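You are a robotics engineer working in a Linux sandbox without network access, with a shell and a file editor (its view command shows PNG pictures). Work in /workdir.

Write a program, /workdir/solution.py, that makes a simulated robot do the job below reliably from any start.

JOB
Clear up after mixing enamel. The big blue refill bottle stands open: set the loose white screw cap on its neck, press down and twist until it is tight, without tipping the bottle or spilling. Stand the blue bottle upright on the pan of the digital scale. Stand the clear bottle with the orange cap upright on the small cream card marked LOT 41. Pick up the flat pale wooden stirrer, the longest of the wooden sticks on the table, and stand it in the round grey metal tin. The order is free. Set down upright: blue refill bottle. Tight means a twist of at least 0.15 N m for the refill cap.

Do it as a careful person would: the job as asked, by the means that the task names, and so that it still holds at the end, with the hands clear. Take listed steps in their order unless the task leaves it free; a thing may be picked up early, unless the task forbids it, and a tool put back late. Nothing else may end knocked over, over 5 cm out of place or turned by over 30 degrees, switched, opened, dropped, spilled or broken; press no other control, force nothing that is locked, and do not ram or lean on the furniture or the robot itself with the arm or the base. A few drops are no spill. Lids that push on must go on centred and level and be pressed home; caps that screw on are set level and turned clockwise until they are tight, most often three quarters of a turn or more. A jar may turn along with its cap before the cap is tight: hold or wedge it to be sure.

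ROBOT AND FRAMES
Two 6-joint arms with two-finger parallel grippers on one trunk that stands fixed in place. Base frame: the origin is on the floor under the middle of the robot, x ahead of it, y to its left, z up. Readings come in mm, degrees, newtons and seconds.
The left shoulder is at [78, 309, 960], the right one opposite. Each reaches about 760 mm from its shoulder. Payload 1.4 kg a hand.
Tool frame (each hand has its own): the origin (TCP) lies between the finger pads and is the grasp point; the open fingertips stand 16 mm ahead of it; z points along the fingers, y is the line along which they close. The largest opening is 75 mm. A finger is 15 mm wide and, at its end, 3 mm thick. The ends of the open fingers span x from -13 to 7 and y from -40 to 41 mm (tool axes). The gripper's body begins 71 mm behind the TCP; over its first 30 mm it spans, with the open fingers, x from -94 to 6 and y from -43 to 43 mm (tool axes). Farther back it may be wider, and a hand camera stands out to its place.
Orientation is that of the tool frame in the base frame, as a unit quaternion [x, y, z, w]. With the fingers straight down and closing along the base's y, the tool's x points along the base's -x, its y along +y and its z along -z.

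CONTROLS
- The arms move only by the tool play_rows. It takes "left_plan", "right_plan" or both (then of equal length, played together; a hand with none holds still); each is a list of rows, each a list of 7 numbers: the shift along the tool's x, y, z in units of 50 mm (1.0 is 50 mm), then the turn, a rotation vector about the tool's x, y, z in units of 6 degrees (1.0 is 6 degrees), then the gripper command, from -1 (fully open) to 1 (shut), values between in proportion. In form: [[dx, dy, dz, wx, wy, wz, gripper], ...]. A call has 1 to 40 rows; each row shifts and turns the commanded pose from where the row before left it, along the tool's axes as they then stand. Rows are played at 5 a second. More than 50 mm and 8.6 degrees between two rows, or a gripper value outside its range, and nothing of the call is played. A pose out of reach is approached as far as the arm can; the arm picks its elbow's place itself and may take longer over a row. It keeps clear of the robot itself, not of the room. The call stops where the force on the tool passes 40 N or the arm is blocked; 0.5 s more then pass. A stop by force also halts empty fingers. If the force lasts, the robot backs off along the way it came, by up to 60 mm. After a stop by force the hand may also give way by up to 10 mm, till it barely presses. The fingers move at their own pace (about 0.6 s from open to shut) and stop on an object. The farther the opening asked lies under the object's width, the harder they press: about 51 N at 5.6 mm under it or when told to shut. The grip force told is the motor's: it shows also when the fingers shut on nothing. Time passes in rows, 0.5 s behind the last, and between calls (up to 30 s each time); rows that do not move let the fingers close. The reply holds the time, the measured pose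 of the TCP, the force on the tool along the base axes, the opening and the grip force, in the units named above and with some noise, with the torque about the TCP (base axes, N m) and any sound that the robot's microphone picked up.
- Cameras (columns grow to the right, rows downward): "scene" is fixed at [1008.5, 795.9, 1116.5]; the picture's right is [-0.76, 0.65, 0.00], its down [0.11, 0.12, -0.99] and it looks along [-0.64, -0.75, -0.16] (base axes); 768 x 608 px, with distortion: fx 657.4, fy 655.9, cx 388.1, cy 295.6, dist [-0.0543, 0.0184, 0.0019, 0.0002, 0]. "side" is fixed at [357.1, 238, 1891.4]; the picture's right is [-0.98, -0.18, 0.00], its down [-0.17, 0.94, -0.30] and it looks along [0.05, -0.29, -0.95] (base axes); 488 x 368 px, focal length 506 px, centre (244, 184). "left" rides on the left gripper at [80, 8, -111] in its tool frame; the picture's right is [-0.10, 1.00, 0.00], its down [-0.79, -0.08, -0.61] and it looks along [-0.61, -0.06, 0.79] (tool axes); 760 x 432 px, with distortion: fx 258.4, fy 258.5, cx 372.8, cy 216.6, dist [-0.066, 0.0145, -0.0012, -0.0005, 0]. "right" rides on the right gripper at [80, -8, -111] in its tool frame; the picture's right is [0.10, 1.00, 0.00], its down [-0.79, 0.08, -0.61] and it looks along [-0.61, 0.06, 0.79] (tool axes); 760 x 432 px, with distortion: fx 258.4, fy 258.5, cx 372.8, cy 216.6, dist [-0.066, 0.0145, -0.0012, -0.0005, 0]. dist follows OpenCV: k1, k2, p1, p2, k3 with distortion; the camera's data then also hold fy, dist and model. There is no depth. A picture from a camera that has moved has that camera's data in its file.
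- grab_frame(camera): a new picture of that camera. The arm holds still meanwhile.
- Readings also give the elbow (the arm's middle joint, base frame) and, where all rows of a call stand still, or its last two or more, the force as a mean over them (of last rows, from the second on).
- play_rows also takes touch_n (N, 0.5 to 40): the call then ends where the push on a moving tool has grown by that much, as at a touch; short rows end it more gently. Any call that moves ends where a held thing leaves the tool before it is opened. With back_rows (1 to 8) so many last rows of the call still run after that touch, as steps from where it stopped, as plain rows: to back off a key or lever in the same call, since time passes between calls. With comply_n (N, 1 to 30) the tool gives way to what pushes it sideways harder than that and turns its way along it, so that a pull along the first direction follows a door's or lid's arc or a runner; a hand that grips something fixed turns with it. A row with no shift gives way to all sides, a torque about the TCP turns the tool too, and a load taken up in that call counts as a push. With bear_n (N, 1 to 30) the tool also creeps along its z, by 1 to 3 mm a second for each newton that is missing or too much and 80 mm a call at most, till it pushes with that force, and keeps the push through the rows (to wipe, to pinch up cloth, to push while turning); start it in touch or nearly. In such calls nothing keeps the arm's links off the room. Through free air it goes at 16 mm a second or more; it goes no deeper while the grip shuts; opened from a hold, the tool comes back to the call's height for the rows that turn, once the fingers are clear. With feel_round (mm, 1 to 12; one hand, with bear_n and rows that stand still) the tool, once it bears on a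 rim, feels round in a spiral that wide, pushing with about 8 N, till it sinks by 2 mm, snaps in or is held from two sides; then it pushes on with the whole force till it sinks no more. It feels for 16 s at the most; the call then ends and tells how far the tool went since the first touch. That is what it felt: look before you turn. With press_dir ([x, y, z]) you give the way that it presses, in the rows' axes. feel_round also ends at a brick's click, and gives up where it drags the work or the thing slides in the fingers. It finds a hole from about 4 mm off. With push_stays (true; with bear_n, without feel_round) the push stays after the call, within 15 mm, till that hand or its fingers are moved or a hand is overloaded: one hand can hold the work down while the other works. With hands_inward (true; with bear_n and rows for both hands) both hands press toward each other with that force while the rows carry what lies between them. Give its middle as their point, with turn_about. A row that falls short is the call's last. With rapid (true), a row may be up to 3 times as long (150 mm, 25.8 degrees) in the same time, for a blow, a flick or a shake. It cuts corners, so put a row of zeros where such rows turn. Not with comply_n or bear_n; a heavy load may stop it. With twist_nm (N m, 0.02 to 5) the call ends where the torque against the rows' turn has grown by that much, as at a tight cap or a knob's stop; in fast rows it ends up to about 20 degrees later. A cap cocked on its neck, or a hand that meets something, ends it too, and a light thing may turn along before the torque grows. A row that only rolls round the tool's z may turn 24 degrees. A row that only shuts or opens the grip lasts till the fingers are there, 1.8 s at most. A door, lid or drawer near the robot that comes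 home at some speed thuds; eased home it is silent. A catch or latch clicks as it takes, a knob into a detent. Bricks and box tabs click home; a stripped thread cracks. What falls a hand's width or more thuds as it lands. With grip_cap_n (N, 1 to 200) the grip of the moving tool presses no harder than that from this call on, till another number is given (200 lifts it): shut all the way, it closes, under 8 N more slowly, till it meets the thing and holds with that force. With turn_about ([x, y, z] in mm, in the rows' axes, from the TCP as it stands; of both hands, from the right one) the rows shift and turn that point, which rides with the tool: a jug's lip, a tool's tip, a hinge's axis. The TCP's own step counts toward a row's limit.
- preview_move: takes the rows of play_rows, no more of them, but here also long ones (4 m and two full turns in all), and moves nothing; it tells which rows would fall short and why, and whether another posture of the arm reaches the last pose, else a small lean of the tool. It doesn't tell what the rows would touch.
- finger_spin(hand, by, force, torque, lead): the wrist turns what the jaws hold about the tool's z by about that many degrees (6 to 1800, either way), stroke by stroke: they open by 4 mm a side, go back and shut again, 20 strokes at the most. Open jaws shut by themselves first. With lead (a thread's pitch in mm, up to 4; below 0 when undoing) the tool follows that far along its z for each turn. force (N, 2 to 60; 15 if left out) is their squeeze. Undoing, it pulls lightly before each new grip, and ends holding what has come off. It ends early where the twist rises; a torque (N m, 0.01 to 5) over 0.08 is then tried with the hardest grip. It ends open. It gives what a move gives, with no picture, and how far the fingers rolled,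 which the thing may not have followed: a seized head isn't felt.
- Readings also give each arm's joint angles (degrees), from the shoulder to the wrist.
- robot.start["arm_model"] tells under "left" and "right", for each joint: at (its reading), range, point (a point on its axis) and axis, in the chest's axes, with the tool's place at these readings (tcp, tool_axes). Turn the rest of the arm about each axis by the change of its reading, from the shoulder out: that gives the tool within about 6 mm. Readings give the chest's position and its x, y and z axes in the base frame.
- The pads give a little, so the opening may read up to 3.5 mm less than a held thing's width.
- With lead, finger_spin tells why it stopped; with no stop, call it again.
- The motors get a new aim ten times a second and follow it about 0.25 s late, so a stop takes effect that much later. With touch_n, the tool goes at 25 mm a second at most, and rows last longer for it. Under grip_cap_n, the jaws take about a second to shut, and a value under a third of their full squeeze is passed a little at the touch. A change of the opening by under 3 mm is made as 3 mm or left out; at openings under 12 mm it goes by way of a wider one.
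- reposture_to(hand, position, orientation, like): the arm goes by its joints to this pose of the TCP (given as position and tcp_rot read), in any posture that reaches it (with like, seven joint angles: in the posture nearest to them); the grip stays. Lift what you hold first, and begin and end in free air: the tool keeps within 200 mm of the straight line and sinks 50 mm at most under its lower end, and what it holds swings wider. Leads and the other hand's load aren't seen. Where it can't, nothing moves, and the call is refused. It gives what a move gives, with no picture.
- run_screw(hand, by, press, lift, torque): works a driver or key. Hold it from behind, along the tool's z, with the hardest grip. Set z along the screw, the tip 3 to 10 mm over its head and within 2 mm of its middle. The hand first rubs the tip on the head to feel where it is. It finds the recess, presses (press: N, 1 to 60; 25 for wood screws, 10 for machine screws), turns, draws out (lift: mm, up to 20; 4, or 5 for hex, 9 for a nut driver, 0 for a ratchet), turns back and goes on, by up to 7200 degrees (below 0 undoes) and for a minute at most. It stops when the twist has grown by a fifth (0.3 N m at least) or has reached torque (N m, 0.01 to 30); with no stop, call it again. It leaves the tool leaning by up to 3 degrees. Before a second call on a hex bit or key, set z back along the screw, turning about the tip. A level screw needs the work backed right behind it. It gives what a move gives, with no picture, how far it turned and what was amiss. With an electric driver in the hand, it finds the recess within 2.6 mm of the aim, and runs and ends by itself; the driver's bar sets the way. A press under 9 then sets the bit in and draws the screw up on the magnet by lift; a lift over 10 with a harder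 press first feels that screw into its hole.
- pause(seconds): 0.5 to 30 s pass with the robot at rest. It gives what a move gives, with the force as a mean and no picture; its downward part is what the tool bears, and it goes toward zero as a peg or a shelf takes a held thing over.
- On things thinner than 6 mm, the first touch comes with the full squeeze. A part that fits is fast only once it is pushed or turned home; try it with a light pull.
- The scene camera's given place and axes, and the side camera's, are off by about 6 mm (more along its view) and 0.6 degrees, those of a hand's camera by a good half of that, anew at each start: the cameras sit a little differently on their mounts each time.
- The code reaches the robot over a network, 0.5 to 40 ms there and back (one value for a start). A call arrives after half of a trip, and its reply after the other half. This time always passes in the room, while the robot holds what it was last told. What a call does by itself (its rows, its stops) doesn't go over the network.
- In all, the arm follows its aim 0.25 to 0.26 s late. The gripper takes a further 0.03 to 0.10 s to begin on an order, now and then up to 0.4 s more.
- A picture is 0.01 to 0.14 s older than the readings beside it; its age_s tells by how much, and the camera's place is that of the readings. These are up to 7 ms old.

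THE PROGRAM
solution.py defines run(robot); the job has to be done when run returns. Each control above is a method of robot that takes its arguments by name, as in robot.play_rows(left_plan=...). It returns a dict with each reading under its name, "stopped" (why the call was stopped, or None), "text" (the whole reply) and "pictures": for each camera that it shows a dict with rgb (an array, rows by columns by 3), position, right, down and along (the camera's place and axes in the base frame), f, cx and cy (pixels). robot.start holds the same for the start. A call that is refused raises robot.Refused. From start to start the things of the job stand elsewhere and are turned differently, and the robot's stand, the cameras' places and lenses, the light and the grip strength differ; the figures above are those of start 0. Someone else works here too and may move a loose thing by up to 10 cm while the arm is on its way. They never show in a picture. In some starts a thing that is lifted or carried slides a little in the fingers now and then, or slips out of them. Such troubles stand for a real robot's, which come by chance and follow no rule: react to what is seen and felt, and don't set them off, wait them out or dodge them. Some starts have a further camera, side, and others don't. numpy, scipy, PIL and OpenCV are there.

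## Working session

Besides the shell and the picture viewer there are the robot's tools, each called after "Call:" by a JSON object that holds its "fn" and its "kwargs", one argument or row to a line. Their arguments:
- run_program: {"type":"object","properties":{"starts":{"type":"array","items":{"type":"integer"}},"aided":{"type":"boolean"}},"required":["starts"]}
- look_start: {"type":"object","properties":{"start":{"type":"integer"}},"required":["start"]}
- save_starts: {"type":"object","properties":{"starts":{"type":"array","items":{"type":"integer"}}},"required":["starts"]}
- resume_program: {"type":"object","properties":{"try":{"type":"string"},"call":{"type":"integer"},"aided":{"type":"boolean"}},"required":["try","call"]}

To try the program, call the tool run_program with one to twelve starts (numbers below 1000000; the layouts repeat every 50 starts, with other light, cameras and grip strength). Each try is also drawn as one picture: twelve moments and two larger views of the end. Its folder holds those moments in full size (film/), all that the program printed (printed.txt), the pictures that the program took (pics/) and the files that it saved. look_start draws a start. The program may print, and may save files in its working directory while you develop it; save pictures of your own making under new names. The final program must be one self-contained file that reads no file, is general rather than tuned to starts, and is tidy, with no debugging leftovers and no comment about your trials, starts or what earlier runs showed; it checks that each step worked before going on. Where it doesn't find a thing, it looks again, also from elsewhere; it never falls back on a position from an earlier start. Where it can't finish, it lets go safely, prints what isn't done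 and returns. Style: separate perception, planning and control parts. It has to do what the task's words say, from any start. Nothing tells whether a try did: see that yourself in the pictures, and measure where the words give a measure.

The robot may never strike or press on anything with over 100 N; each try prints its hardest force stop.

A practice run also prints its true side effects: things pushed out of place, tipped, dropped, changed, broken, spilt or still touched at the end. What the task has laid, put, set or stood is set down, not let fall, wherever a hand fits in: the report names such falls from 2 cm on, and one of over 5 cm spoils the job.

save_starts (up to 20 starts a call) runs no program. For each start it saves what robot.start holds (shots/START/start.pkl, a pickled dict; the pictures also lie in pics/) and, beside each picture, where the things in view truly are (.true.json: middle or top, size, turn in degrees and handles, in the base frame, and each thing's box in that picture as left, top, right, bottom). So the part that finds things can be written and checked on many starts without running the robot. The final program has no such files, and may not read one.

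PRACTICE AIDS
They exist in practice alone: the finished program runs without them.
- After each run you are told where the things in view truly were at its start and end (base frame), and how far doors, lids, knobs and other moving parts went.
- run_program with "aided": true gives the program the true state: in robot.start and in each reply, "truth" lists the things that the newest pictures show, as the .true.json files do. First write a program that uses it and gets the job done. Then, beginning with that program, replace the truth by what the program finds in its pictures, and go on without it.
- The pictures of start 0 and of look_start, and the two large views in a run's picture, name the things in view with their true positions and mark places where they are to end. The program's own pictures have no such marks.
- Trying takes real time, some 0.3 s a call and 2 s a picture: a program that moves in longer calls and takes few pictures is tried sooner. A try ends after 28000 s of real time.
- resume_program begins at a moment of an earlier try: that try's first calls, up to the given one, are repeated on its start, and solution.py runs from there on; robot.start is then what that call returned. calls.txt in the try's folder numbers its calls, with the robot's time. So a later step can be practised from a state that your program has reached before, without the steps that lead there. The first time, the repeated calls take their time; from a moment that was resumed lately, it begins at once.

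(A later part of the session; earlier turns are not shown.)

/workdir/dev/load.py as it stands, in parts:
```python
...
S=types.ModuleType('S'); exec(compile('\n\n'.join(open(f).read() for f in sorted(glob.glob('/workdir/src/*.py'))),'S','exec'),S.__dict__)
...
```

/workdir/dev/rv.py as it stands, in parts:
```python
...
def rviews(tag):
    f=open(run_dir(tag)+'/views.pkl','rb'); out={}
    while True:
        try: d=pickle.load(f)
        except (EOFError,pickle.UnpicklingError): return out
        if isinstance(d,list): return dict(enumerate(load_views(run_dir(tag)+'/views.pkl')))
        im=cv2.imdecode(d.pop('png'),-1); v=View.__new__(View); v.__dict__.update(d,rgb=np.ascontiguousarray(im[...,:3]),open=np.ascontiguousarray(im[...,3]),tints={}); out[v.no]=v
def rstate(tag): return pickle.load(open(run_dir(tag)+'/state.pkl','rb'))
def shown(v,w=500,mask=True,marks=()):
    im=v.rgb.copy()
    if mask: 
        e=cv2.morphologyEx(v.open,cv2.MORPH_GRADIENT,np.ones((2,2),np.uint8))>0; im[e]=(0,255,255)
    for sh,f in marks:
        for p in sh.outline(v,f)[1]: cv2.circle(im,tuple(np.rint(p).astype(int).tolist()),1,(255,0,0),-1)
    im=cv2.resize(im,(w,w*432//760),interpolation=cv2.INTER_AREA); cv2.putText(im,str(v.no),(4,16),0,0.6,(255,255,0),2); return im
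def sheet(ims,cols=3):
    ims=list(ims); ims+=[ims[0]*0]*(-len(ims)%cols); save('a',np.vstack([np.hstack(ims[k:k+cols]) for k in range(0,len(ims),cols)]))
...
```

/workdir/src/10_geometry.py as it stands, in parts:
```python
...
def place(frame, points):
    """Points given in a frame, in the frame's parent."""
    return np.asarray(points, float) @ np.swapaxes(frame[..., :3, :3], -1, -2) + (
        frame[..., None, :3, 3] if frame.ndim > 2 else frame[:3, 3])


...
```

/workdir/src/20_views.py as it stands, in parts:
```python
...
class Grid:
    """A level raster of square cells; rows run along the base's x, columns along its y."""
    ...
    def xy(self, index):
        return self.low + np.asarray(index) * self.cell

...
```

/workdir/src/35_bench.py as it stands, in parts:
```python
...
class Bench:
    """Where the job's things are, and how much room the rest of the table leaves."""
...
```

Call:
{"fn": "run_program", "kwargs": {
  "starts": [1117,1218,1319,1421,1522,1623,1724,1825],
  "aided": true
}}

```text
start 1117: the program ran to its end; ended at 564 s after 471 calls; force stops 0; side effects: none; picture: runs/030_start1117/film.png
truly, at the start (base frame, mm): blue refill bottle middle [510.0, 178.0, 826.0], turned -118.0 degrees; digital scale pan top [612.0, -20.0, 778.0], turned 90.0 degrees; hardener bottle middle [476.0, -119.0, 814.0], turned 139.0 degrees; lot card middle [438.0, -6.0, 760.0], turned 10.0 degrees; wooden stirrer middle [620.0, -330.0, 762.0], turned 90.0 degrees; stick tin middle [670.0, -238.0, 795.0], turned -33.0 degrees; bottle cap middle [476.0, -119.0, 864.0], turned 139.0 degrees; digital scale middle [630.0, -20.0, 769.0], turned 90.0 degrees; bottle cap middle [665.0, 380.0, 852.0], turned 90.0 degrees
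truly, at the end (base frame, mm): blue refill bottle middle [615.0, -20.0, 844.0], turned -152.0 degrees; digital scale pan top [612.0, -20.0, 778.0], turned 90.0 degrees; hardener bottle middle [438.0, -4.0, 815.0], turned 153.0 degrees; lot card middle [438.0, -6.0, 760.0], turned 10.0 degrees; wooden stirrer middle [655.0, -231.0, 824.0], turned -111.0 degrees; stick tin middle [670.0, -238.0, 795.0], turned -33.0 degrees
truly, parts that move: digital scale tare button slides from 0 (shut) to 2 (open) mm: -0 at the start, -0 to -0 on the way, -0 at the end; spray button slides from 0 (shut) to 5 (open) mm: -0 at the start, -0 to -0 on the way, -0 at the end
The job is done.

start 1218: the program ran to its end; ended at 808 s after 726 calls; force stops 0; side effects: none; picture: runs/030_start1218/film.png
truly, at the start (base frame, mm): blue refill bottle middle [476.0, 285.0, 826.0], turned -17.0 degrees; digital scale pan top [612.0, 30.0, 778.0], turned 90.0 degrees; hardener bottle middle [450.0, -309.0, 814.0], turned -149.0 degrees; lot card middle [431.0, -113.0, 760.0], turned -39.0 degrees; wooden stirrer middle [620.0, -280.0, 762.0], turned 90.0 degrees; stick tin middle [739.0, -188.0, 795.0], turned 104.0 degrees; bottle cap middle [450.0, -309.0, 864.0], turned -149.0 degrees; bottle cap middle [665.0, 430.0, 852.0], turned 90.0 degrees
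truly, at the end (base frame, mm): blue refill bottle middle [614.0, 29.0, 844.0], turned -42.0 degrees; digital scale pan top [612.0, 30.0, 778.0], turned 90.0 degrees; hardener bottle middle [434.0, -111.0, 815.0], turned -121.0 degrees; lot card middle [431.0, -113.0, 760.0], turned -39.0 degrees; wooden stirrer middle [756.0, -188.0, 825.0], turned -94.0 degrees; stick tin middle [739.0, -188.0, 795.0], turned 104.0 degrees; bottle cap middle [434.0, -111.0, 865.0], turned -121.0 degrees
truly, parts that move: digital scale tare button slides from 0 (shut) to 2 (open) mm: -0 at the start, -0 to -0 on the way, -0 at the end; spray button slides from 0 (shut) to 5 (open) mm: -0 at the start, -0 to -0 on the way, -0 at the end
The job is done.

start 1319: the program ran to its end; ended at 573 s after 482 calls; force stops 0; side effects: none; picture: runs/030_start1319/film.png
truly, at the start (base frame, mm): blue refill bottle middle [427.0, 176.0, 826.0], turned -177.0 degrees; digital scale pan top [562.0, -20.0, 778.0], turned 90.0 degrees; hardener bottle middle [533.0, -245.0, 814.0], turned -101.0 degrees; lot card middle [378.0, -6.0, 760.0], turned -84.0 degrees; wooden stirrer middle [570.0, -330.0, 762.0], turned 90.0 degrees; stick tin middle [680.0, -273.0, 795.0], turned -96.0 degrees; bottle cap middle [533.0, -245.0, 864.0], turned -101.0 degrees; bottle cap middle [615.0, 380.0, 852.0], turned 90.0 degrees; black enamel bottle middle [615.0, 380.0, 808.0], turned 90.0 degrees; digital scale middle [580.0, -20.0, 769.0], turned 90.0 degrees; bottle cap middle [675.0, 435.0, 852.0], turned 90.0 degrees; refill cap middle [540.0, 190.0, 768.0], turned 90.0 degrees; bottle cap middle [670.0, 325.0, 852.0], turned 90.0 degrees
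truly, at the end (base frame, mm): blue refill bottle middle [563.0, -22.0, 844.0], turned 157.0 degrees; digital scale pan top [562.0, -20.0, 778.0], turned 90.0 degrees; hardener bottle middle [377.0, -6.0, 815.0], turned -64.0 degrees; lot card middle [378.0, -6.0, 760.0], turned -84.0 degrees; wooden stirrer middle [662.0, -269.0, 833.0], turned -151.0 degrees; stick tin middle [680.0, -273.0, 795.0], turned -96.0 degrees; bottle cap middle [615.0, 380.0, 852.0], turned 90.0 degrees; black enamel bottle middle [615.0, 380.0, 808.0], turned 90.0 degrees
truly, parts that move: spray button slides from 0 (shut) to 5 (open) mm: -0 at the start, -0 to -0 on the way, -0 at the end; digital scale tare button slides from 0 (shut) to 2 (open) mm: -0 at the start, -0 to -0 on the way, -0 at the end
The job is done.

start 1421: the program ran to its end; ended at 1163 s after 893 calls; force stops 0; side effects: lot card on the floor; lot card was pushed out of place; picture: runs/030_start1421/film.png
truly, at the start (base frame, mm): blue refill bottle middle [450.0, 300.0, 826.0], turned -157.0 degrees; digital scale pan top [612.0, 80.0, 778.0], turned 90.0 degrees; hardener bottle middle [479.0, -197.0, 814.0], turned -27.0 degrees; lot card middle [414.0, 53.0, 760.0], turned 9.0 degrees; wooden stirrer middle [620.0, -230.0, 762.0], turned 90.0 degrees; stick tin middle [720.0, -153.0, 795.0], turned 3.0 degrees; bottle cap middle [479.0, -197.0, 864.0], turned -27.0 degrees
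truly, at the end (base frame, mm): blue refill bottle middle [617.0, 80.0, 844.0], turned 174.0 degrees; digital scale pan top [612.0, 80.0, 778.0], turned 90.0 degrees; hardener bottle middle [479.0, -197.0, 814.0], turned -27.0 degrees; wooden stirrer middle [620.0, -230.0, 762.0], turned 90.0 degrees; stick tin middle [720.0, -153.0, 795.0], turned 3.0 degrees; bottle cap middle [479.0, -197.0, 864.0], turned -27.0 degrees
truly, parts that move: digital scale tare button slides from 0 (shut) to 2 (open) mm: -0 at the start, -0 to -0 on the way, -0 at the end; spray button slides from 0 (shut) to 5 (open) mm: -0 at the start, -0 to -0 on the way, -0 at the end
Setback: the left hand does not get where it should.
Setback: the card was not found.
Setback: no arm finds room to move the stirrer.
Setback: the stirrer is not in its place.
Setback: the clear bottle is not in its place.
Setback: the card was not found.
Setback: no arm finds room to move the stirrer.
Setback: the stirrer is not in its place.
Setback: the clear bottle is not in its place.
Setback: the card was not found.
Setback: no arm finds room to move the stirrer.
Setback: the stirrer is not in its place.
Setback: the clear bottle is not in its place.
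Setback: the card was not found.
Setback: no arm finds room to move the stirrer.
Setback: the stirrer is not in its place.
Setback: the clear bottle is not in its place.
Not done: taking the stirrer to the tin; taking the clear bottle to the card.

start 1522: the program ran to its end; ended at 550 s after 432 calls; force stops 0; side effects: none; picture: runs/030_start1522/film.png
truly, at the start (base frame, mm): blue refill bottle middle [381.0, 193.0, 826.0], turned -127.0 degrees; digital scale pan top [512.0, -20.0, 778.0], turned 90.0 degrees; hardener bottle middle [435.0, -178.0, 814.0], turned -35.0 degrees; lot card middle [295.0, -229.0, 760.0], turned 3.0 degrees; wooden stirrer middle [520.0, -330.0, 762.0], turned 90.0 degrees; stick tin middle [652.0, -281.0, 795.0], turned 56.0 degrees; bottle cap middle [435.0, -178.0, 864.0], turned -35.0 degrees; refill cap middle [490.0, 190.0, 768.0], turned 90.0 degrees; digital scale middle [530.0, -20.0, 769.0], turned 90.0 degrees; digital scale tare button middle [616.0, 35.0, 779.0], slid to -0.0 (shut 0.0, open 2.0)
truly, at the end (base frame, mm): blue refill bottle middle [513.0, -22.0, 844.0], turned -143.0 degrees; digital scale pan top [512.0, -20.0, 778.0], turned 90.0 degrees; hardener bottle middle [295.0, -230.0, 815.0], turned -35.0 degrees; lot card middle [295.0, -229.0, 760.0], turned 3.0 degrees; wooden stirrer middle [636.0, -271.0, 832.0], turned -143.0 degrees; stick tin middle [652.0, -281.0, 795.0], turned 56.0 degrees; bottle cap middle [295.0, -230.0, 865.0], turned -35.0 degrees; bottle cap middle [625.0, 435.0, 852.0], turned 90.0 degrees
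truly, parts that move: digital scale tare button slides from 0 (shut) to 2 (open) mm: -0 at the start, -0 to -0 on the way, -0 at the end; spray button slides from 0 (shut) to 5 (open) mm: -0 at the start, -0 to -0 on the way, -0 at the end
The job is done.

start 1623: the program ran to its end; ended at 569 s after 445 calls; force stops 0; side effects: none; picture: runs/030_start1623/film.png
truly, at the start (base frame, mm): blue refill bottle middle [425.0, 319.0, 826.0], turned -67.0 degrees; digital scale pan top [562.0, 30.0, 778.0], turned 90.0 degrees; hardener bottle middle [317.0, -142.0, 814.0], turned -102.0 degrees; lot card middle [348.0, 24.0, 760.0], turned -170.0 degrees; wooden stirrer middle [570.0, -280.0, 762.0], turned 90.0 degrees; stick tin middle [577.0, -157.0, 795.0], turned 3.0 degrees; bottle cap middle [317.0, -142.0, 864.0], turned -102.0 degrees; bottle cap middle [615.0, 430.0, 852.0], turned 90.0 degrees; digital scale middle [580.0, 30.0, 769.0], turned 90.0 degrees; black enamel bottle middle [615.0, 430.0, 808.0], turned 90.0 degrees
truly, at the end (base frame, mm): blue refill bottle middle [565.0, 26.0, 844.0], turned -101.0 degrees; digital scale pan top [562.0, 30.0, 778.0], turned 90.0 degrees; hardener bottle middle [347.0, 26.0, 815.0], turned -86.0 degrees; lot card middle [348.0, 24.0, 760.0], turned -170.0 degrees; wooden stirrer middle [570.0, -172.0, 824.0], turned -23.0 degrees; stick tin middle [577.0, -157.0, 795.0], turned 3.0 degrees; bottle cap middle [615.0, 430.0, 852.0], turned 90.0 degrees
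truly, parts that move: digital scale tare button slides from 0 (shut) to 2 (open) mm: -0 at the start, -0 to -0 on the way, -0 at the end; spray button slides from 0 (shut) to 5 (open) mm: -0 at the start, -0 to -0 on the way, -0 at the end
The job is done.

start 1724: the program ran to its end; ended at 560 s after 467 calls; force stops 0; side effects: none; picture: runs/030_start1724/film.png
truly, at the start (base frame, mm): blue refill bottle middle [497.0, 181.0, 826.0], turned -116.0 degrees; digital scale pan top [612.0, -20.0, 778.0], turned 90.0 degrees; hardener bottle middle [459.0, -203.0, 814.0], turned -172.0 degrees; lot card middle [417.0, -90.0, 760.0], turned 159.0 degrees; wooden stirrer middle [620.0, -330.0, 762.0], turned 90.0 degrees; stick tin middle [644.0, -157.0, 795.0], turned 93.0 degrees; bottle cap middle [459.0, -203.0, 864.0], turned -172.0 degrees; bottle cap middle [665.0, 380.0, 852.0], turned 90.0 degrees; digital scale middle [630.0, -20.0, 769.0], turned 90.0 degrees
truly, at the end (base frame, mm): blue refill bottle middle [615.0, -20.0, 844.0], turned -146.0 degrees; digital scale pan top [612.0, -20.0, 778.0], turned 90.0 degrees; hardener bottle middle [418.0, -88.0, 815.0], turned -155.0 degrees; lot card middle [417.0, -90.0, 760.0], turned 159.0 degrees; wooden stirrer middle [637.0, -172.0, 825.0], turned -39.0 degrees; stick tin middle [644.0, -157.0, 795.0], turned 93.0 degrees; bottle cap middle [418.0, -88.0, 865.0], turned -155.0 degrees
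truly, parts that move: digital scale tare button slides from 0 (shut) to 2 (open) mm: -0 at the start, -0 to -0 on the way, -0 at the end; spray button slides from 0 (shut) to 5 (open) mm: -0 at the start, -0 to -0 on the way, -0 at the end
The job is done.

start 1825: the program ran to its end; ended at 587 s after 473 calls; force stops 0; side effects: none; picture: runs/030_start1825/film.png
truly, at the start (base frame, mm): blue refill bottle middle [466.0, 121.0, 826.0], turned -67.0 degrees; digital scale pan top [612.0, 80.0, 778.0], turned 90.0 degrees; hardener bottle middle [414.0, -182.0, 814.0], turned 176.0 degrees; lot card middle [426.0, 0.0, 760.0], turned -47.0 degrees; wooden stirrer middle [620.0, -230.0, 762.0], turned 90.0 degrees; stick tin middle [702.0, -100.0, 795.0], turned 16.0 degrees; bottle cap middle [414.0, -182.0, 864.0], turned 176.0 degrees; bottle cap middle [665.0, 480.0, 852.0], turned 90.0 degrees; refill cap middle [590.0, 290.0, 768.0], turned 90.0 degrees
truly, at the end (base frame, mm): blue refill bottle middle [617.0, 80.0, 844.0], turned -64.0 degrees; digital scale pan top [612.0, 80.0, 778.0], turned 90.0 degrees; hardener bottle middle [426.0, 1.0, 815.0], turned -163.0 degrees; lot card middle [426.0, 0.0, 760.0], turned -47.0 degrees; wooden stirrer middle [713.0, -86.0, 825.0], turned -34.0 degrees; stick tin middle [702.0, -100.0, 795.0], turned 16.0 degrees
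truly, parts that move: digital scale tare button slides from 0 (shut) to 2 (open) mm: -0 at the start, -0 to -0 on the way, -0 at the end; spray button slides from 0 (shut) to 5 (open) mm: -0 at the start, -0 to -0 on the way, -0 at the end
The job is done.
```

```bash
cd /workdir && python3 tools/sl.py 030
```

```text
030_start1117 
  close_bottle stand blue bottle f # held0.4/0@0.37 low-1 seat_cap held1.2/2@0.29 low10 held0.9/0@0.29 low-1 tighten_cap stroke(n18 0.05) stroke(n16 0.14 0.22 0.24 0.31 0.66) capz120.4 t0 
  put_away stirrer sc2.7 low-1 held6.7/1@0.24 in_tin  0.26 (0.52 0.00)  
  put_away clear held4.3/0@0.27 low-1 
  put_away blue held0.4/0@0.34 cf0.23/1.3 low-0 review blue review stirrer in_tin  0.32 (0.32)  review clear recover 
  END calls 471 time 563.70 cpu 58.35 MB 463
030_start1218 
  close_bottle stand blue bottle f # held1.2/0@0.32 low-1 seat_cap cf0.21/1.0 held3.2/0@0.24 low10 held1.8/2@0.25 low10 held0.9/0@0.24 low10 held0.8/0@0.24 low10 held0.7/0@0.21 low11 held2.0/0@0.22 low10 held1.8/0@0.23 low10 held1.4/0@0.22 low-0 tighten_cap stroke(n18 0.04) stroke(n16 0.09 0.16 0.29 0.35 0.60) capz119.8 t0 
  put_away blue held1.4/0@0.33 low-1 
  put_away clear held3.6/0@0.19 low-0 
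  put_away stirrer sc5.8 low1 lay low-0 low1 held2.0/0@0.31 in_tin  0.55 (0.38 0.75)  review blue review stirrer in_tin  0.33 (0.33)  review clear recover 
  END calls 726 time 807.90 cpu 73.82 MB 402
030_start1319 
  close_bottle stand blue bottle f # held0.6/0@0.40 low-2 seat_cap held0.7/0@0.33 low-2 tighten_cap stroke(n18 0.05) stroke(n16 0.12 0.22 0.29 0.27 0.54) capz121.2 t1 
  put_away clear held5.4/0@0.29 low-1 
  put_away stirrer sc3.0 low-1 held3.0/0@0.34 in_tin  0.34 (0.67 0.00)  
  put_away blue held1.1/0@0.34 low1 review blue review stirrer in_tin  0.47 (0.47)  review clear recover 
  END calls 482 time 572.60 cpu 60.05 MB 507
030_start1421 
  close_bottle stand blue bottle f # held9.0/0@0.23 **! move_to the left hand does not get where it should** recover put_back *SOUND heard thud* low12 **! stick_move no arm finds room to move the stirrer** 
  put_away clear cf0.03/1.0 UNSEEN card (v25) cf0.04/2.0 UNSEEN card (v25 v26) cf0.03/3.0 UNSEEN card (v25 v26 v27) cf0.03/4.0 UNSEEN card (v25 v26 v27) **! inspect the card was not found** recover 
  put_away stirrer **! stick_move no arm finds room to move the stirrer** recover review stirrer in_tin  0.04 (0.04)  **! review the stirrer is not in its place** recover review clear cf0.04/1.0 UNSEEN card (v49) **! review the clear bottle is not in its place** recover 
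  close_bottle stand blue bottle f # held9.5/0@0.31 low-2 seat_cap held0.0/0@0.23 low-0 tighten_cap stroke(n18 0.05) stroke(n15 0.02 0.11 0.20 0.29 0.64) capz121.3 t1 **! stick_move no arm finds room to move the stirrer** **! stick_move no arm finds room to move the stirrer** 
  put_away blue held5.2/0@0.33 low4 
  put_away clear cf0.01/1.0 UNSEEN card (v82) cf0.01/2.0 UNSEEN card (v82 v83) cf0.02/3.0 UNSEEN card (v82 v83 v84) cf0.02/4.0 UNSEEN card (v82 v83 v84) **! inspect the card was not found** recover 
  put_away stirrer **! stick_move no arm finds room to move the stirrer** recover review blue review stirrer in_tin  0.08 (0.08)  **! review the stirrer is not in its place** recover review clear cf0.04/1.0 UNSEEN card (v107) **! review the clear bottle is not in its place** recover **! stick_move no arm finds room to move the stirrer** 
  put_away clear cf0.04/1.0 UNSEEN card (v108) cf0.02/2.0 UNSEEN card (v108 v109) cf0.02/3.0 UNSEEN card (v108 v109 v110) cf0.01/4.0 UNSEEN card (v108 v109 v110) **! inspect the card was not found** recover 
  put_away stirrer **! stick_move no arm finds room to move the stirrer** recover review blue review stirrer in_tin  0.07 (0.07)  **! review the stirrer is not in its place** recover review clear cf0.04/1.0 UNSEEN card (v133) **! review the clear bottle is not in its place** recover **! stick_move no arm finds room to move the stirrer** 
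  put_away clear cf0.02/1.0 UNSEEN card (v134) cf0.02/2.0 UNSEEN card (v134 v135) cf0.03/3.0 UNSEEN card (v134 v135 v136) cf0.01/4.0 UNSEEN card (v134 v135 v136) **! inspect the card was not found** recover 
  put_away stirrer **! stick_move no arm finds room to move the stirrer** recover review blue review stirrer in_tin  0.05 (0.05)  **! review the stirrer is not in its place** recover review clear cf0.03/1.0 UNSEEN card (v159) **! review the clear bottle is not in its place** recover recover 
  END calls 893 time 1163.00 cpu 105.29 MB 498
030_start1522 
  close_bottle stand blue bottle f # held1.2/0@0.40 low-1 seat_cap held0.9/0@0.28 low-1 tighten_cap stroke(n18 0.05) *SHORT (left hand out of reach, approached as far as the arm can: row 1 (row 1: the arm can't take that pose fr* stroke(n16 0.10 0.23 0.28 0.32 0.58) capz120.9 t0 
  put_away blue held1.1/0@0.35 low-0 
  put_away stirrer sc2.7 low-0 held3.8/0@0.39 in_tin  0.25 (0.51 0.00)  
  put_away clear held3.9/0@0.28 low-1 review blue review stirrer in_tin  0.69 (0.69)  review clear recover 
  END calls 432 time 550.20 cpu 58.78 MB 461
030_start1623 
  close_bottle stand blue bottle f # held0.6/0@0.36 low-1 seat_cap held0.8/0@0.24 low-2 tighten_cap stroke(n18 0.04) stroke(n16 0.16 0.26 0.29 0.28 0.57) capz119.5 t1 
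  put_away blue held0.5/0@0.36 low-1 
  put_away stirrer sc1.4 low-1 held7.9/0@0.27 in_tin  0.97 (0.91 1.18)  
  put_away clear held2.9/4@0.27 low2 review blue cf0.23/0.7 review stirrer in_tin  0.42 (0.42)  review clear recover 
  END calls 445 time 569.20 cpu 59.08 MB 431
030_start1724 
  close_bottle stand blue bottle f # held0.8/0@0.39 low-2 seat_cap held4.8/0@0.28 low-4 tighten_cap stroke(n18 0.05) stroke(n16 0.09 0.23 0.27 0.28 0.55) capz120.6 t1 
  put_away blue held1.5/0@0.38 cf0.23/1.3 low-0 
  put_away stirrer sc2.6 low-0 held3.8/0@0.32 in_tin  0.59 (0.72 0.93)  
  put_away clear held2.8/0@0.24 low0 review blue review stirrer in_tin  0.19 (0.19)  review clear recover 
  END calls 467 time 559.80 cpu 58.07 MB 593
030_start1825 
  close_bottle seat_cap held1.5/0@0.24 low7 held0.2/0@0.26 low-2 tighten_cap *SHORT (left hand out of reach, approached as far as the arm can: row 9 (row 9: joint 4 at its end (1 is at the* stroke(n18 0.07) *SHORT (left hand out of reach, approached as far as the arm can: row 1 (row 1: the arm can't take that pose fr* stroke(n16 0.10 0.21 0.27 0.28 0.54) capz120.4 t1 
  put_away blue held1.7/0@0.35 low-1 
  put_away clear held4.6/0@0.33 low-1 
  put_away stirrer sc5.7 low0 lay low-0 low2 held8.5/0@0.39 in_tin  0.77 (0.79 0.91)  review blue review stirrer in_tin  0.61 (0.61)  review clear recover 
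  END calls 473 time 586.60 cpu 59.42 MB 425
```

```bash
cd /workdir && diff -rq src bak/src_029; cat src/00_head.py; head -20 src/10_geometry.py; sed -n 1,75p runs/030_start1421/log.txt | cut -c1-230
```

```text
"""Clear up after mixing enamel: cap the refill bottle and put it, the hardener and the stirrer away.

The file has four parts: geometry, perception, planning and control.
"""
import copy
import re
from collections import namedtuple
from contextlib import contextmanager, suppress
from functools import cached_property
from itertools import cycle, permutations, product

import cv2
import numpy as np
from numpy import degrees, radians
from numpy.linalg import norm
from scipy import ndimage
from scipy.optimize import least_squares
from scipy.spatial import cKDTree
from scipy.spatial.distance import cdist
from scipy.spatial.transform import Rotation

SIDES = ("left", "right")
UP = np.array([0.0, 0.0, 1.0])
FULL_OPENING = 75.0
find scale (v0 v1 v2) <631.3 84.2 761.5|0.0 0.0 y0> clar (0.32 0.06 0.11) contr (0.72 0.44 0.39) TRUE [612.0, 80.0, 778.0] tilt None yaw 90.0
find blue bottle (v0 v1 v2) <450.7 304.3 761.5|0.0 0.0 y0> clar (0.39) contr (0.40) TRUE [450.0, 300.0, 826.0] tilt 0 yaw -157.0
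find white cap (v0 v1 v2) <590.9 294.2 761.5|0.0 0.0 y0> clar (0.45 0.18 0.11 0.05) contr (0.66 0.38 0.34 0.33) 
find clear bottle (v0 v1 v2) <480.6 -193.4 761.5|0.0 0.0 y0> clar (0.29) contr (0.66) TRUE [479.0, -197.0, 814.0] tilt 0 yaw -27.0
find tin (v0 v1 v2) <722.6 -149.6 761.5|0.0 0.0 y0> clar (0.47 0.07) contr (0.78 0.33) TRUE [720.0, -153.0, 795.0] tilt 0 yaw 3.0
find card (v0 v1 v2) <415.5 56.9 761.5|0.0 0.0 y99> clar (0.54 0.08 0.22 0.16) contr (0.55 0.51 0.40 0.32) TRUE [414.0, 53.0, 760.0] tilt 0 yaw 9.0
find stirrer (v0 v1 v2) <622.4 -226.9 761.5|0.0 0.0 y-0> clar (0.36 0.25 0.28 0.18) contr (0.81 0.62 0.53 0.43) TRUE [620.0, -230.0, 762.0] tilt 90 yaw 90.0
> close_bottle #54 t75 c30
 > inspect blue bottle #54 t75 c30
  > watch left [450.7 304.3 828. ] #54 t75 c30
   look left v18 
  < watch = (v18) 
  fit blue bottle (v18) <450.7 304.3 761.5|0.0 0.0 y0> -> <450.7 304.3 761.5|0.0 0.0 y0> 0.38 1.00 TRUE [450.0, 300.0, 826.0] tilt 0 yaw -157.0
 < inspect = (v18) 
 < work_spot = [404.  -82.  761.5] 
 > stand blue bottle f #57 t107 c31
  > pick blue bottle f #57 t107 c31
   > withdraw right #57 t107 c31
   < open_to 75 = None <327.9 347.9 1007.7|33.9 -10.8 y162> F[1, 2, 2] M[0.03, 0.09, 0.02] w75.1/0
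   > close_in left blue bottle <450.7 304.3 841.5|20.0 0.2 y-179> <414.8 303.9 940.1|20.0 0.2 y-179> #58 t109 c31
    < move_to <414.8 303.9 940.1|20.0 0.2 y-179> 4.00 = None <415.3 303.9 939.4|19.9 0.7 y-179> F[2, 0, 3] M[-0.03, 0.03, -0.08] w75.1/0
    look left v19 
    fit blue bottle (v19) <450.7 304.3 761.5|0.0 0.0 y0> -> <450.8 304.2 761.5|0.0 0.0 y0> 0.43 1.00 TRUE [450.0, 300.0, 826.0] tilt 0 yaw -157.0
    < move_to <436.5 304.1 880.9|20.0 0.2 y-179> 2.00 = None <436.4 303.4 879.5|20.0 0.3 y-179> F[-3, -2, 1] M[0.02, 0.07, 0.05] w75.1/0
    look left v20 
    fit blue bottle (v20) <450.8 304.2 761.5|0.0 0.0 y0> -> <451.2 304.3 761.5|0.0 0.0 y0> 0.39 1.00 TRUE [450.0, 300.0, 826.0] tilt 0 yaw -157.0
    < move_to <451.2 304.3 841.5|20.0 0.2 y-179> 1.00 = None <450.4 304.1 840.5|19.8 0.2 y-179> F[-3, 1, -1] M[-0.02, -0.02, -0.01] w75.1/0
    look left v21 
    fit blue bottle (v21) <451.2 304.3 761.5|0.0 0.0 y0> -> <451.2 304.3 761.5|0.0 0.0 y0> 0.33 0.68 TRUE [450.0, 300.0, 826.0] tilt 0 yaw -157.0
   < close_in = True 
   < shut blue bottle 28 = None <450.3 305.2 840.8|19.8 0.2 y-179> F[-2, 0, 0] M[0.01, 0.0, 0.02] w55.1/29
   < move_to <450.3 305.2 860.8|19.8 0.2 y-179> 4.00 = None <449.7 305.8 859.3|19.4 0.3 y-179> F[-1, 0, -3] M[-0.02, 0.01, 0.04] w55.4/0
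  < pick = (left <450.7 304.3 841.5|20.0 0.2 y-179> [404.  -82.  761.5] 0.50) 
  > carry left [404.  -82.  761.5] #77 t127 c32
   slide <447.7 305.3 881.8|19.2 0.3 y-179> F[0, 0, -6] M[-0.03, -0.05, 0.04] w54.3/25 
   carried left 42 44 45 46 45 44 44 44 44 45 45 45 44 44 43 43 43 43 44 43 43 43 43 43 44 43 43 44 43 42 43 43 38 25 22 <409.1 -76.3 862.7|14.4 -13.4 y132> F[4, -4, 0] M[0.06, 0.04, -0.01] w53.7/28
   < move_to <403.4 -81.3 860.8|13.0 -14.6 y132> = None <401.8 -83.2 861.1|13.1 -14.8 y132> F[-3, 4, -2] M[0.02, -0.03, 0.03] w53.7/28
  > watch right [404.  -82.  791.5] 30.00 0.73 #117 t158 c33
   look right v22  TRUE [397.0, -83.0, 827.0] tilt 1 yaw 149.0
  < watch = (v22) 
  look left v23  TRUE [397.0, -83.0, 827.0] tilt 1 yaw 149.0
  held blue bottle (v22 v23) <402.7 -84.0 780.1|0.2 0.2 y-48> -> <398.2 -78.6 785.7|0.2 0.2 y-48> 0.23 (0.23 0.24) TRUE [397.0, -83.0, 827.0] tilt 1 yaw 149.0
  > withdraw right #121 t163 c33
  > set_down left <404.0 -82.0 761.5|0.0 0.0 y-48> #122 t167 c33
   ! move_to the left hand does not get where it should
  ! set_down the left hand does not get where it should
 ! stand the left hand does not get where it should
! close_bottle the left hand does not get where it should
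> recover #129 t172 c33
 slide <216.2 -453.9 1019.1|2.5 -1.8 y135> F[-2, 1, -2] M[-0.01, -0.03, 0.0] w75.1/0 | <413.5 -93.1 856.6|14.4 -16.2 y132> F[-1, 2, 11] M[0.28, 0.21, 0.05] w53.7/29
 > withdraw right #130 t173 c33
 > put_back left #130 t173 c33
  slide <413.8 -93.3 857.6|14.3 -16.1 y132> F[-5, 5, 4] M[0.08, 0.1, 0.04] w53.7/28 
  > carry left [451.2 304.3 761.5] () #131 t174 c33
   slide <415.4 -95.3 858.1|13.3 -14.9 y132> F[-6, 6, 4] M[0.01, 0.0, 0.06] w53.7/28 
   SOUND heard thud
   carried left 23 23 22 23 23 23 23 23 23 24 24 23 23 23 23 23 23 23 23 23 23 23 23 23 23 23 23 23 23 22 22 22 22 22 22 22 22 <467.2 292.9 857.3|22.0 -1.2 y179> F[-5, -3, 8] M[0.01, 0.08, 0.02] w53.7/28
   < move_to <457.3 304.2 855.2|19.8 0.1 y-179> = None <459.4 307.0 856.5|20.3 0.6 y-179> F[3, -1, 8] M[0.06, -0.16, -0.07] w53.7/28
  > set_down left <451.2 304.3 761.5|0.0 0.0 y1> #176 t208 c34
   < move_to <457.3 304.2 851.2|19.8 0.2 y-179> = None <459.2 304.4 854.6|20.5 0.3 y-179> F[0, 0, 17] M[0.11, 0.04, -0.02] w53.7/28
    slide <458.9 304.3 854.2|20.5 0.4 y-179> F[1, 0, 19] M[0.08, 0.21, -0.03] w53.7/28 
    slide <458.1 304.4 853.5|20.3 0.3 y-179> F[0, 0, 21] M[0.03, 0.08, 0.01] w53.7/28 
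    slide <457.2 304.2 852.7|20.1 0.3 y-179> F[1, 1, 22] M[0.15, 0.17, -0.01] w53.7/28 
    slide <457.3 304.6 852.3|20.3 0.3 y-179> F[1, 0, 23] M[0.11, 0.17, -0.01] w53.7/28 
    slide <457.6 304.2 852.2|20.5 0.3 y-179> F[1, 0, 24] M[-0.02, 0.22, -0.04] w53.7/28 
    slide <456.6 304.5 848.7|20.2 0.3 y-179> F[-2, 0, 26] M[0.04, -0.02, 0.03] w53.7/28 
    slide <456.7 304.3 848.1|20.2 0.3 y-179> F[-2, 0, 26] M[0.14, 0.11, 0.03] w53.7/28 
    slide <457.1 304.7 848.1|20.1 0.3 y-179> F[-2, 1, 27] M[0.12, 0.18, -0.02] w53.7/28 
    slide <457.2 304.5 847.8|20.1 0.3 y-179> F[-3, 0, 29] M[0.15, 0.05, 0.03] w53.7/28 
    slide <457.4 304.9 847.3|20.2 0.3 y-179> F[-3, 0, 32] M[0.15, 0.23, 0.01] w53.7/28 
    slide <456.6 304.5 848.0|20.1 0.3 y-179> F[-2, 0, 26] M[0.14, -0.01, -0.01] w53.7/28 
   < lower <457.3 304.2 835.2|19.8 0.2 y-179> = 12.11 <456.6 304.5 848.0|20.1 0.3 y-179> F[-2, 0, 26] M[0.14, -0.01, -0.01] w53.7/28
   > let_go left #194 t222 c34
    < open_to 75 = None <433.6 302.9 823.4|14.3 -0.2 y-179> F[-1, 1, 16] M[0.11, 0.04, -0.04] w74.8/0
    slide <379.9 303.2 899.4|2.9 -0.4 y-179> F[2, 0, -3] M[0.04, -0.04, -0.03] w74.8/0 
```

View /workdir/runs/030_start1421/film.png

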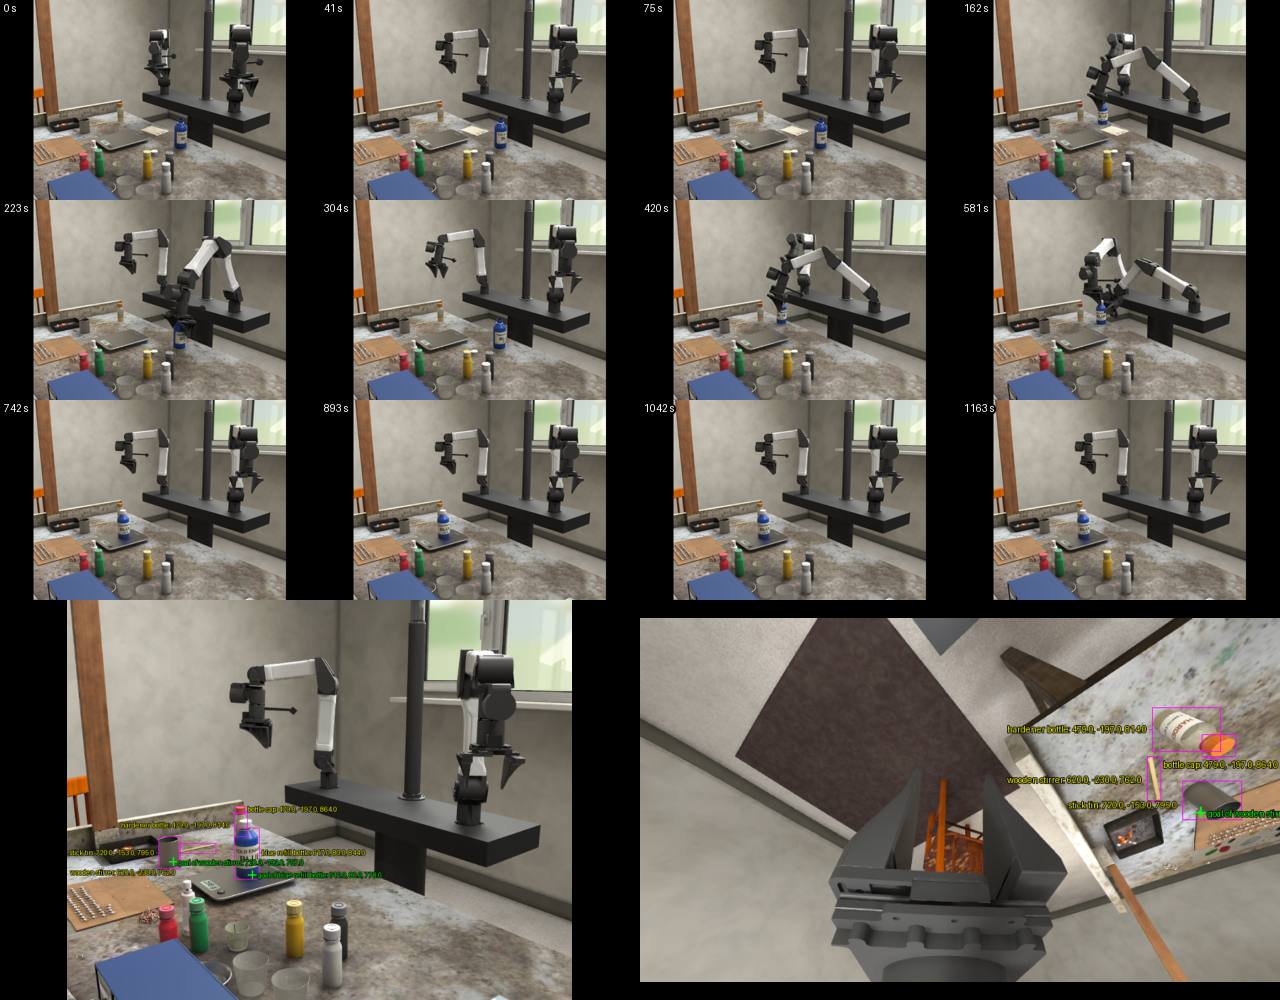

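```bash
cd /workdir && grep -n "held blue" -B3 runs/030_start1421/log.txt | cut -c1-210 | tail -9; grep -n "carried" runs/030_start1421/log.txt | cut -c1-260; grep -n "shut blue" -A1 runs/030_start1421/log.txt | cut -c1-200; python3 - <<'E'
import sys; sys.path.insert(0,'dev')
from rv import *
V=rviews('030_start1421'); S=rstate('030_start1421')
b=S['bench']; 
h=np.clip(b['clutter']*2,0,255).astype(np.uint8); im=cv2.cvtColor(h,cv2.COLOR_GRAY2RGB)
g=Grid(*Bench.EXTENT,Bench.CELL)
im=cv2.resize(im,None,fx=5,fy=5,interpolation=cv2.INTER_NEAREST)
def px(xy): r,c=(np.asarray(xy[:2])-g.low)/g.cell; return int(c*5+2),int(r*5+2)
st=S['states'][min(S['states'])]['places']
for k,(n,f) in st.items():
    pts=place(f,globals()[n].points); cv2.polylines(im,[cv2.convexHull(np.array([px(p) for p in pts]))],True,(255,0,0),1)
x0,y0=px([330,-480]); x1,y1=px([860,200]); m=im[y0:y1,x0:x1][::-1,::-1]
m=cv2.resize(m,(600,341))
sheet([shown(V[22],600),shown(V[23],600),shown(V[14],600),m],2)
E
```

```text
215-   look right v54  TRUE [403.0, -85.0, 834.0] tilt 2 yaw 146.0
216-  < watch = (v54) 
217-  look left v55  TRUE [403.0, -85.0, 834.0] tilt 2 yaw 146.0
218:  held blue bottle (v54 v55) <405.1 -81.8 777.0|-0.3 -0.2 y-48> -> <405.0 -81.1 767.5|-0.3 -0.2 y-48> 0.31 (0.31 0.32) TRUE [403.0, -85.0, 834.0] tilt 2 yaw 146.0
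--
420-   look right v79  TRUE [611.0, 79.0, 858.0] tilt 2 yaw 174.0
421-  < watch = (v79) 
422-  look left v80  TRUE [611.0, 79.0, 858.0] tilt 2 yaw 174.0
423:  held blue bottle (v79 v80) <612.8 82.4 798.1|0.2 0.6 y-21> -> <612.5 82.4 792.9|0.2 0.6 y-21> 0.33 (0.33 0.36) TRUE [611.0, 79.0, 858.0] tilt 2 yaw 174.0
36:   carried left 42 44 45 46 45 44 44 44 44 45 45 45 44 44 43 43 43 43 44 43 43 43 43 43 44 43 43 44 43 42 43 43 38 25 22 <409.1 -76.3 862.7|14.4 -13.4 y132> F[4, -4, 0] M[0.06, 0.04, -0.01] w53.7/28
57:   carried left 23 23 22 23 23 23 23 23 23 24 24 23 23 23 23 23 23 23 23 23 23 23 23 23 23 23 23 23 23 22 22 22 22 22 22 22 22 <467.2 292.9 857.3|22.0 -1.2 y179> F[-5, -3, 8] M[0.01, 0.08, 0.02] w53.7/28
212:   carried left 46 47 47 48 46 46 45 45 46 49 49 47 46 46 47 45 46 46 45 46 46 45 46 45 45 46 46 45 46 46 46 45 38 26 22 <409.7 -76.5 861.9|14.7 -13.9 y132> F[-3, 2, 0] M[0.03, 0.09, 0.05] w53.7/29
271:   carried left 49 46 47 46 45 44 45 44 45 45 44 45 44 45 45 44 46 43 44 45 45 44 44 45 44 44 44 44 51 67 79 94 106 119 132 145 156 163 157 155 155 155 154 153 154 153 <404.9 -80.8 933.3|17.7 -18.5 y132> F[-4, 5, -2] M[-0.04, -0.03, -0.05] w28.6/20
417:   carried left 24 31 37 37 38 43 43 44 44 41 39 39 39 39 38 38 38 38 39 38 38 38 38 38 39 <610.5 73.8 879.0|36.8 -15.6 y160> F[-10, 3, -3] M[-0.02, -0.08, 0.04] w53.7/24
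31:   < shut blue bottle 28 = None <450.3 305.2 840.8|19.8 0.2 y-179> F[-2, 0, 0] M[0.01, 0.0, 0.02] w55.1/29
32-   < move_to <450.3 305.2 860.8|19.8 0.2 y-179> 4.00 = None <449.7 305.8 859.3|19.4 0.3 y-179> F[-1, 0, -3] M[-0.02, 0.01, 0.04] w55.4/0
--
207:   < shut blue bottle 28 = None <456.6 304.5 839.9|20.1 0.1 y-179> F[-1, 0, 1] M[0.0, 0.03, -0.01] w53.7/29
208-   < move_to <456.6 304.5 859.9|20.1 0.1 y-179> 4.00 = None <457.0 305.3 860.8|20.0 0.1 y-179> F[3, -1, -4] M[0.01, 0.02, 0.05] w53.7/29
--
319:   < shut blue bottle 30 = None <399.6 -89.7 843.6|62.0 16.4 y17> F[-1, 1, 2] M[-0.01, 0.16, 0.0] w54.8/28
320-  < hold_bottle = (right left) 
--
412:   < shut blue bottle 28 = None <402.0 -87.4 840.2|25.0 -28.5 y131> F[-1, 1, 0] M[-0.04, 0.02, 0.03] w54.0/26
413-   < move_to <402.0 -87.4 860.2|25.0 -28.5 y131> 4.00 = None <401.3 -85.3 859.7|24.8 -28.1 y131> F[3, -3, -5] M[0.05, 0.09, 0.05] w54.0/26
```

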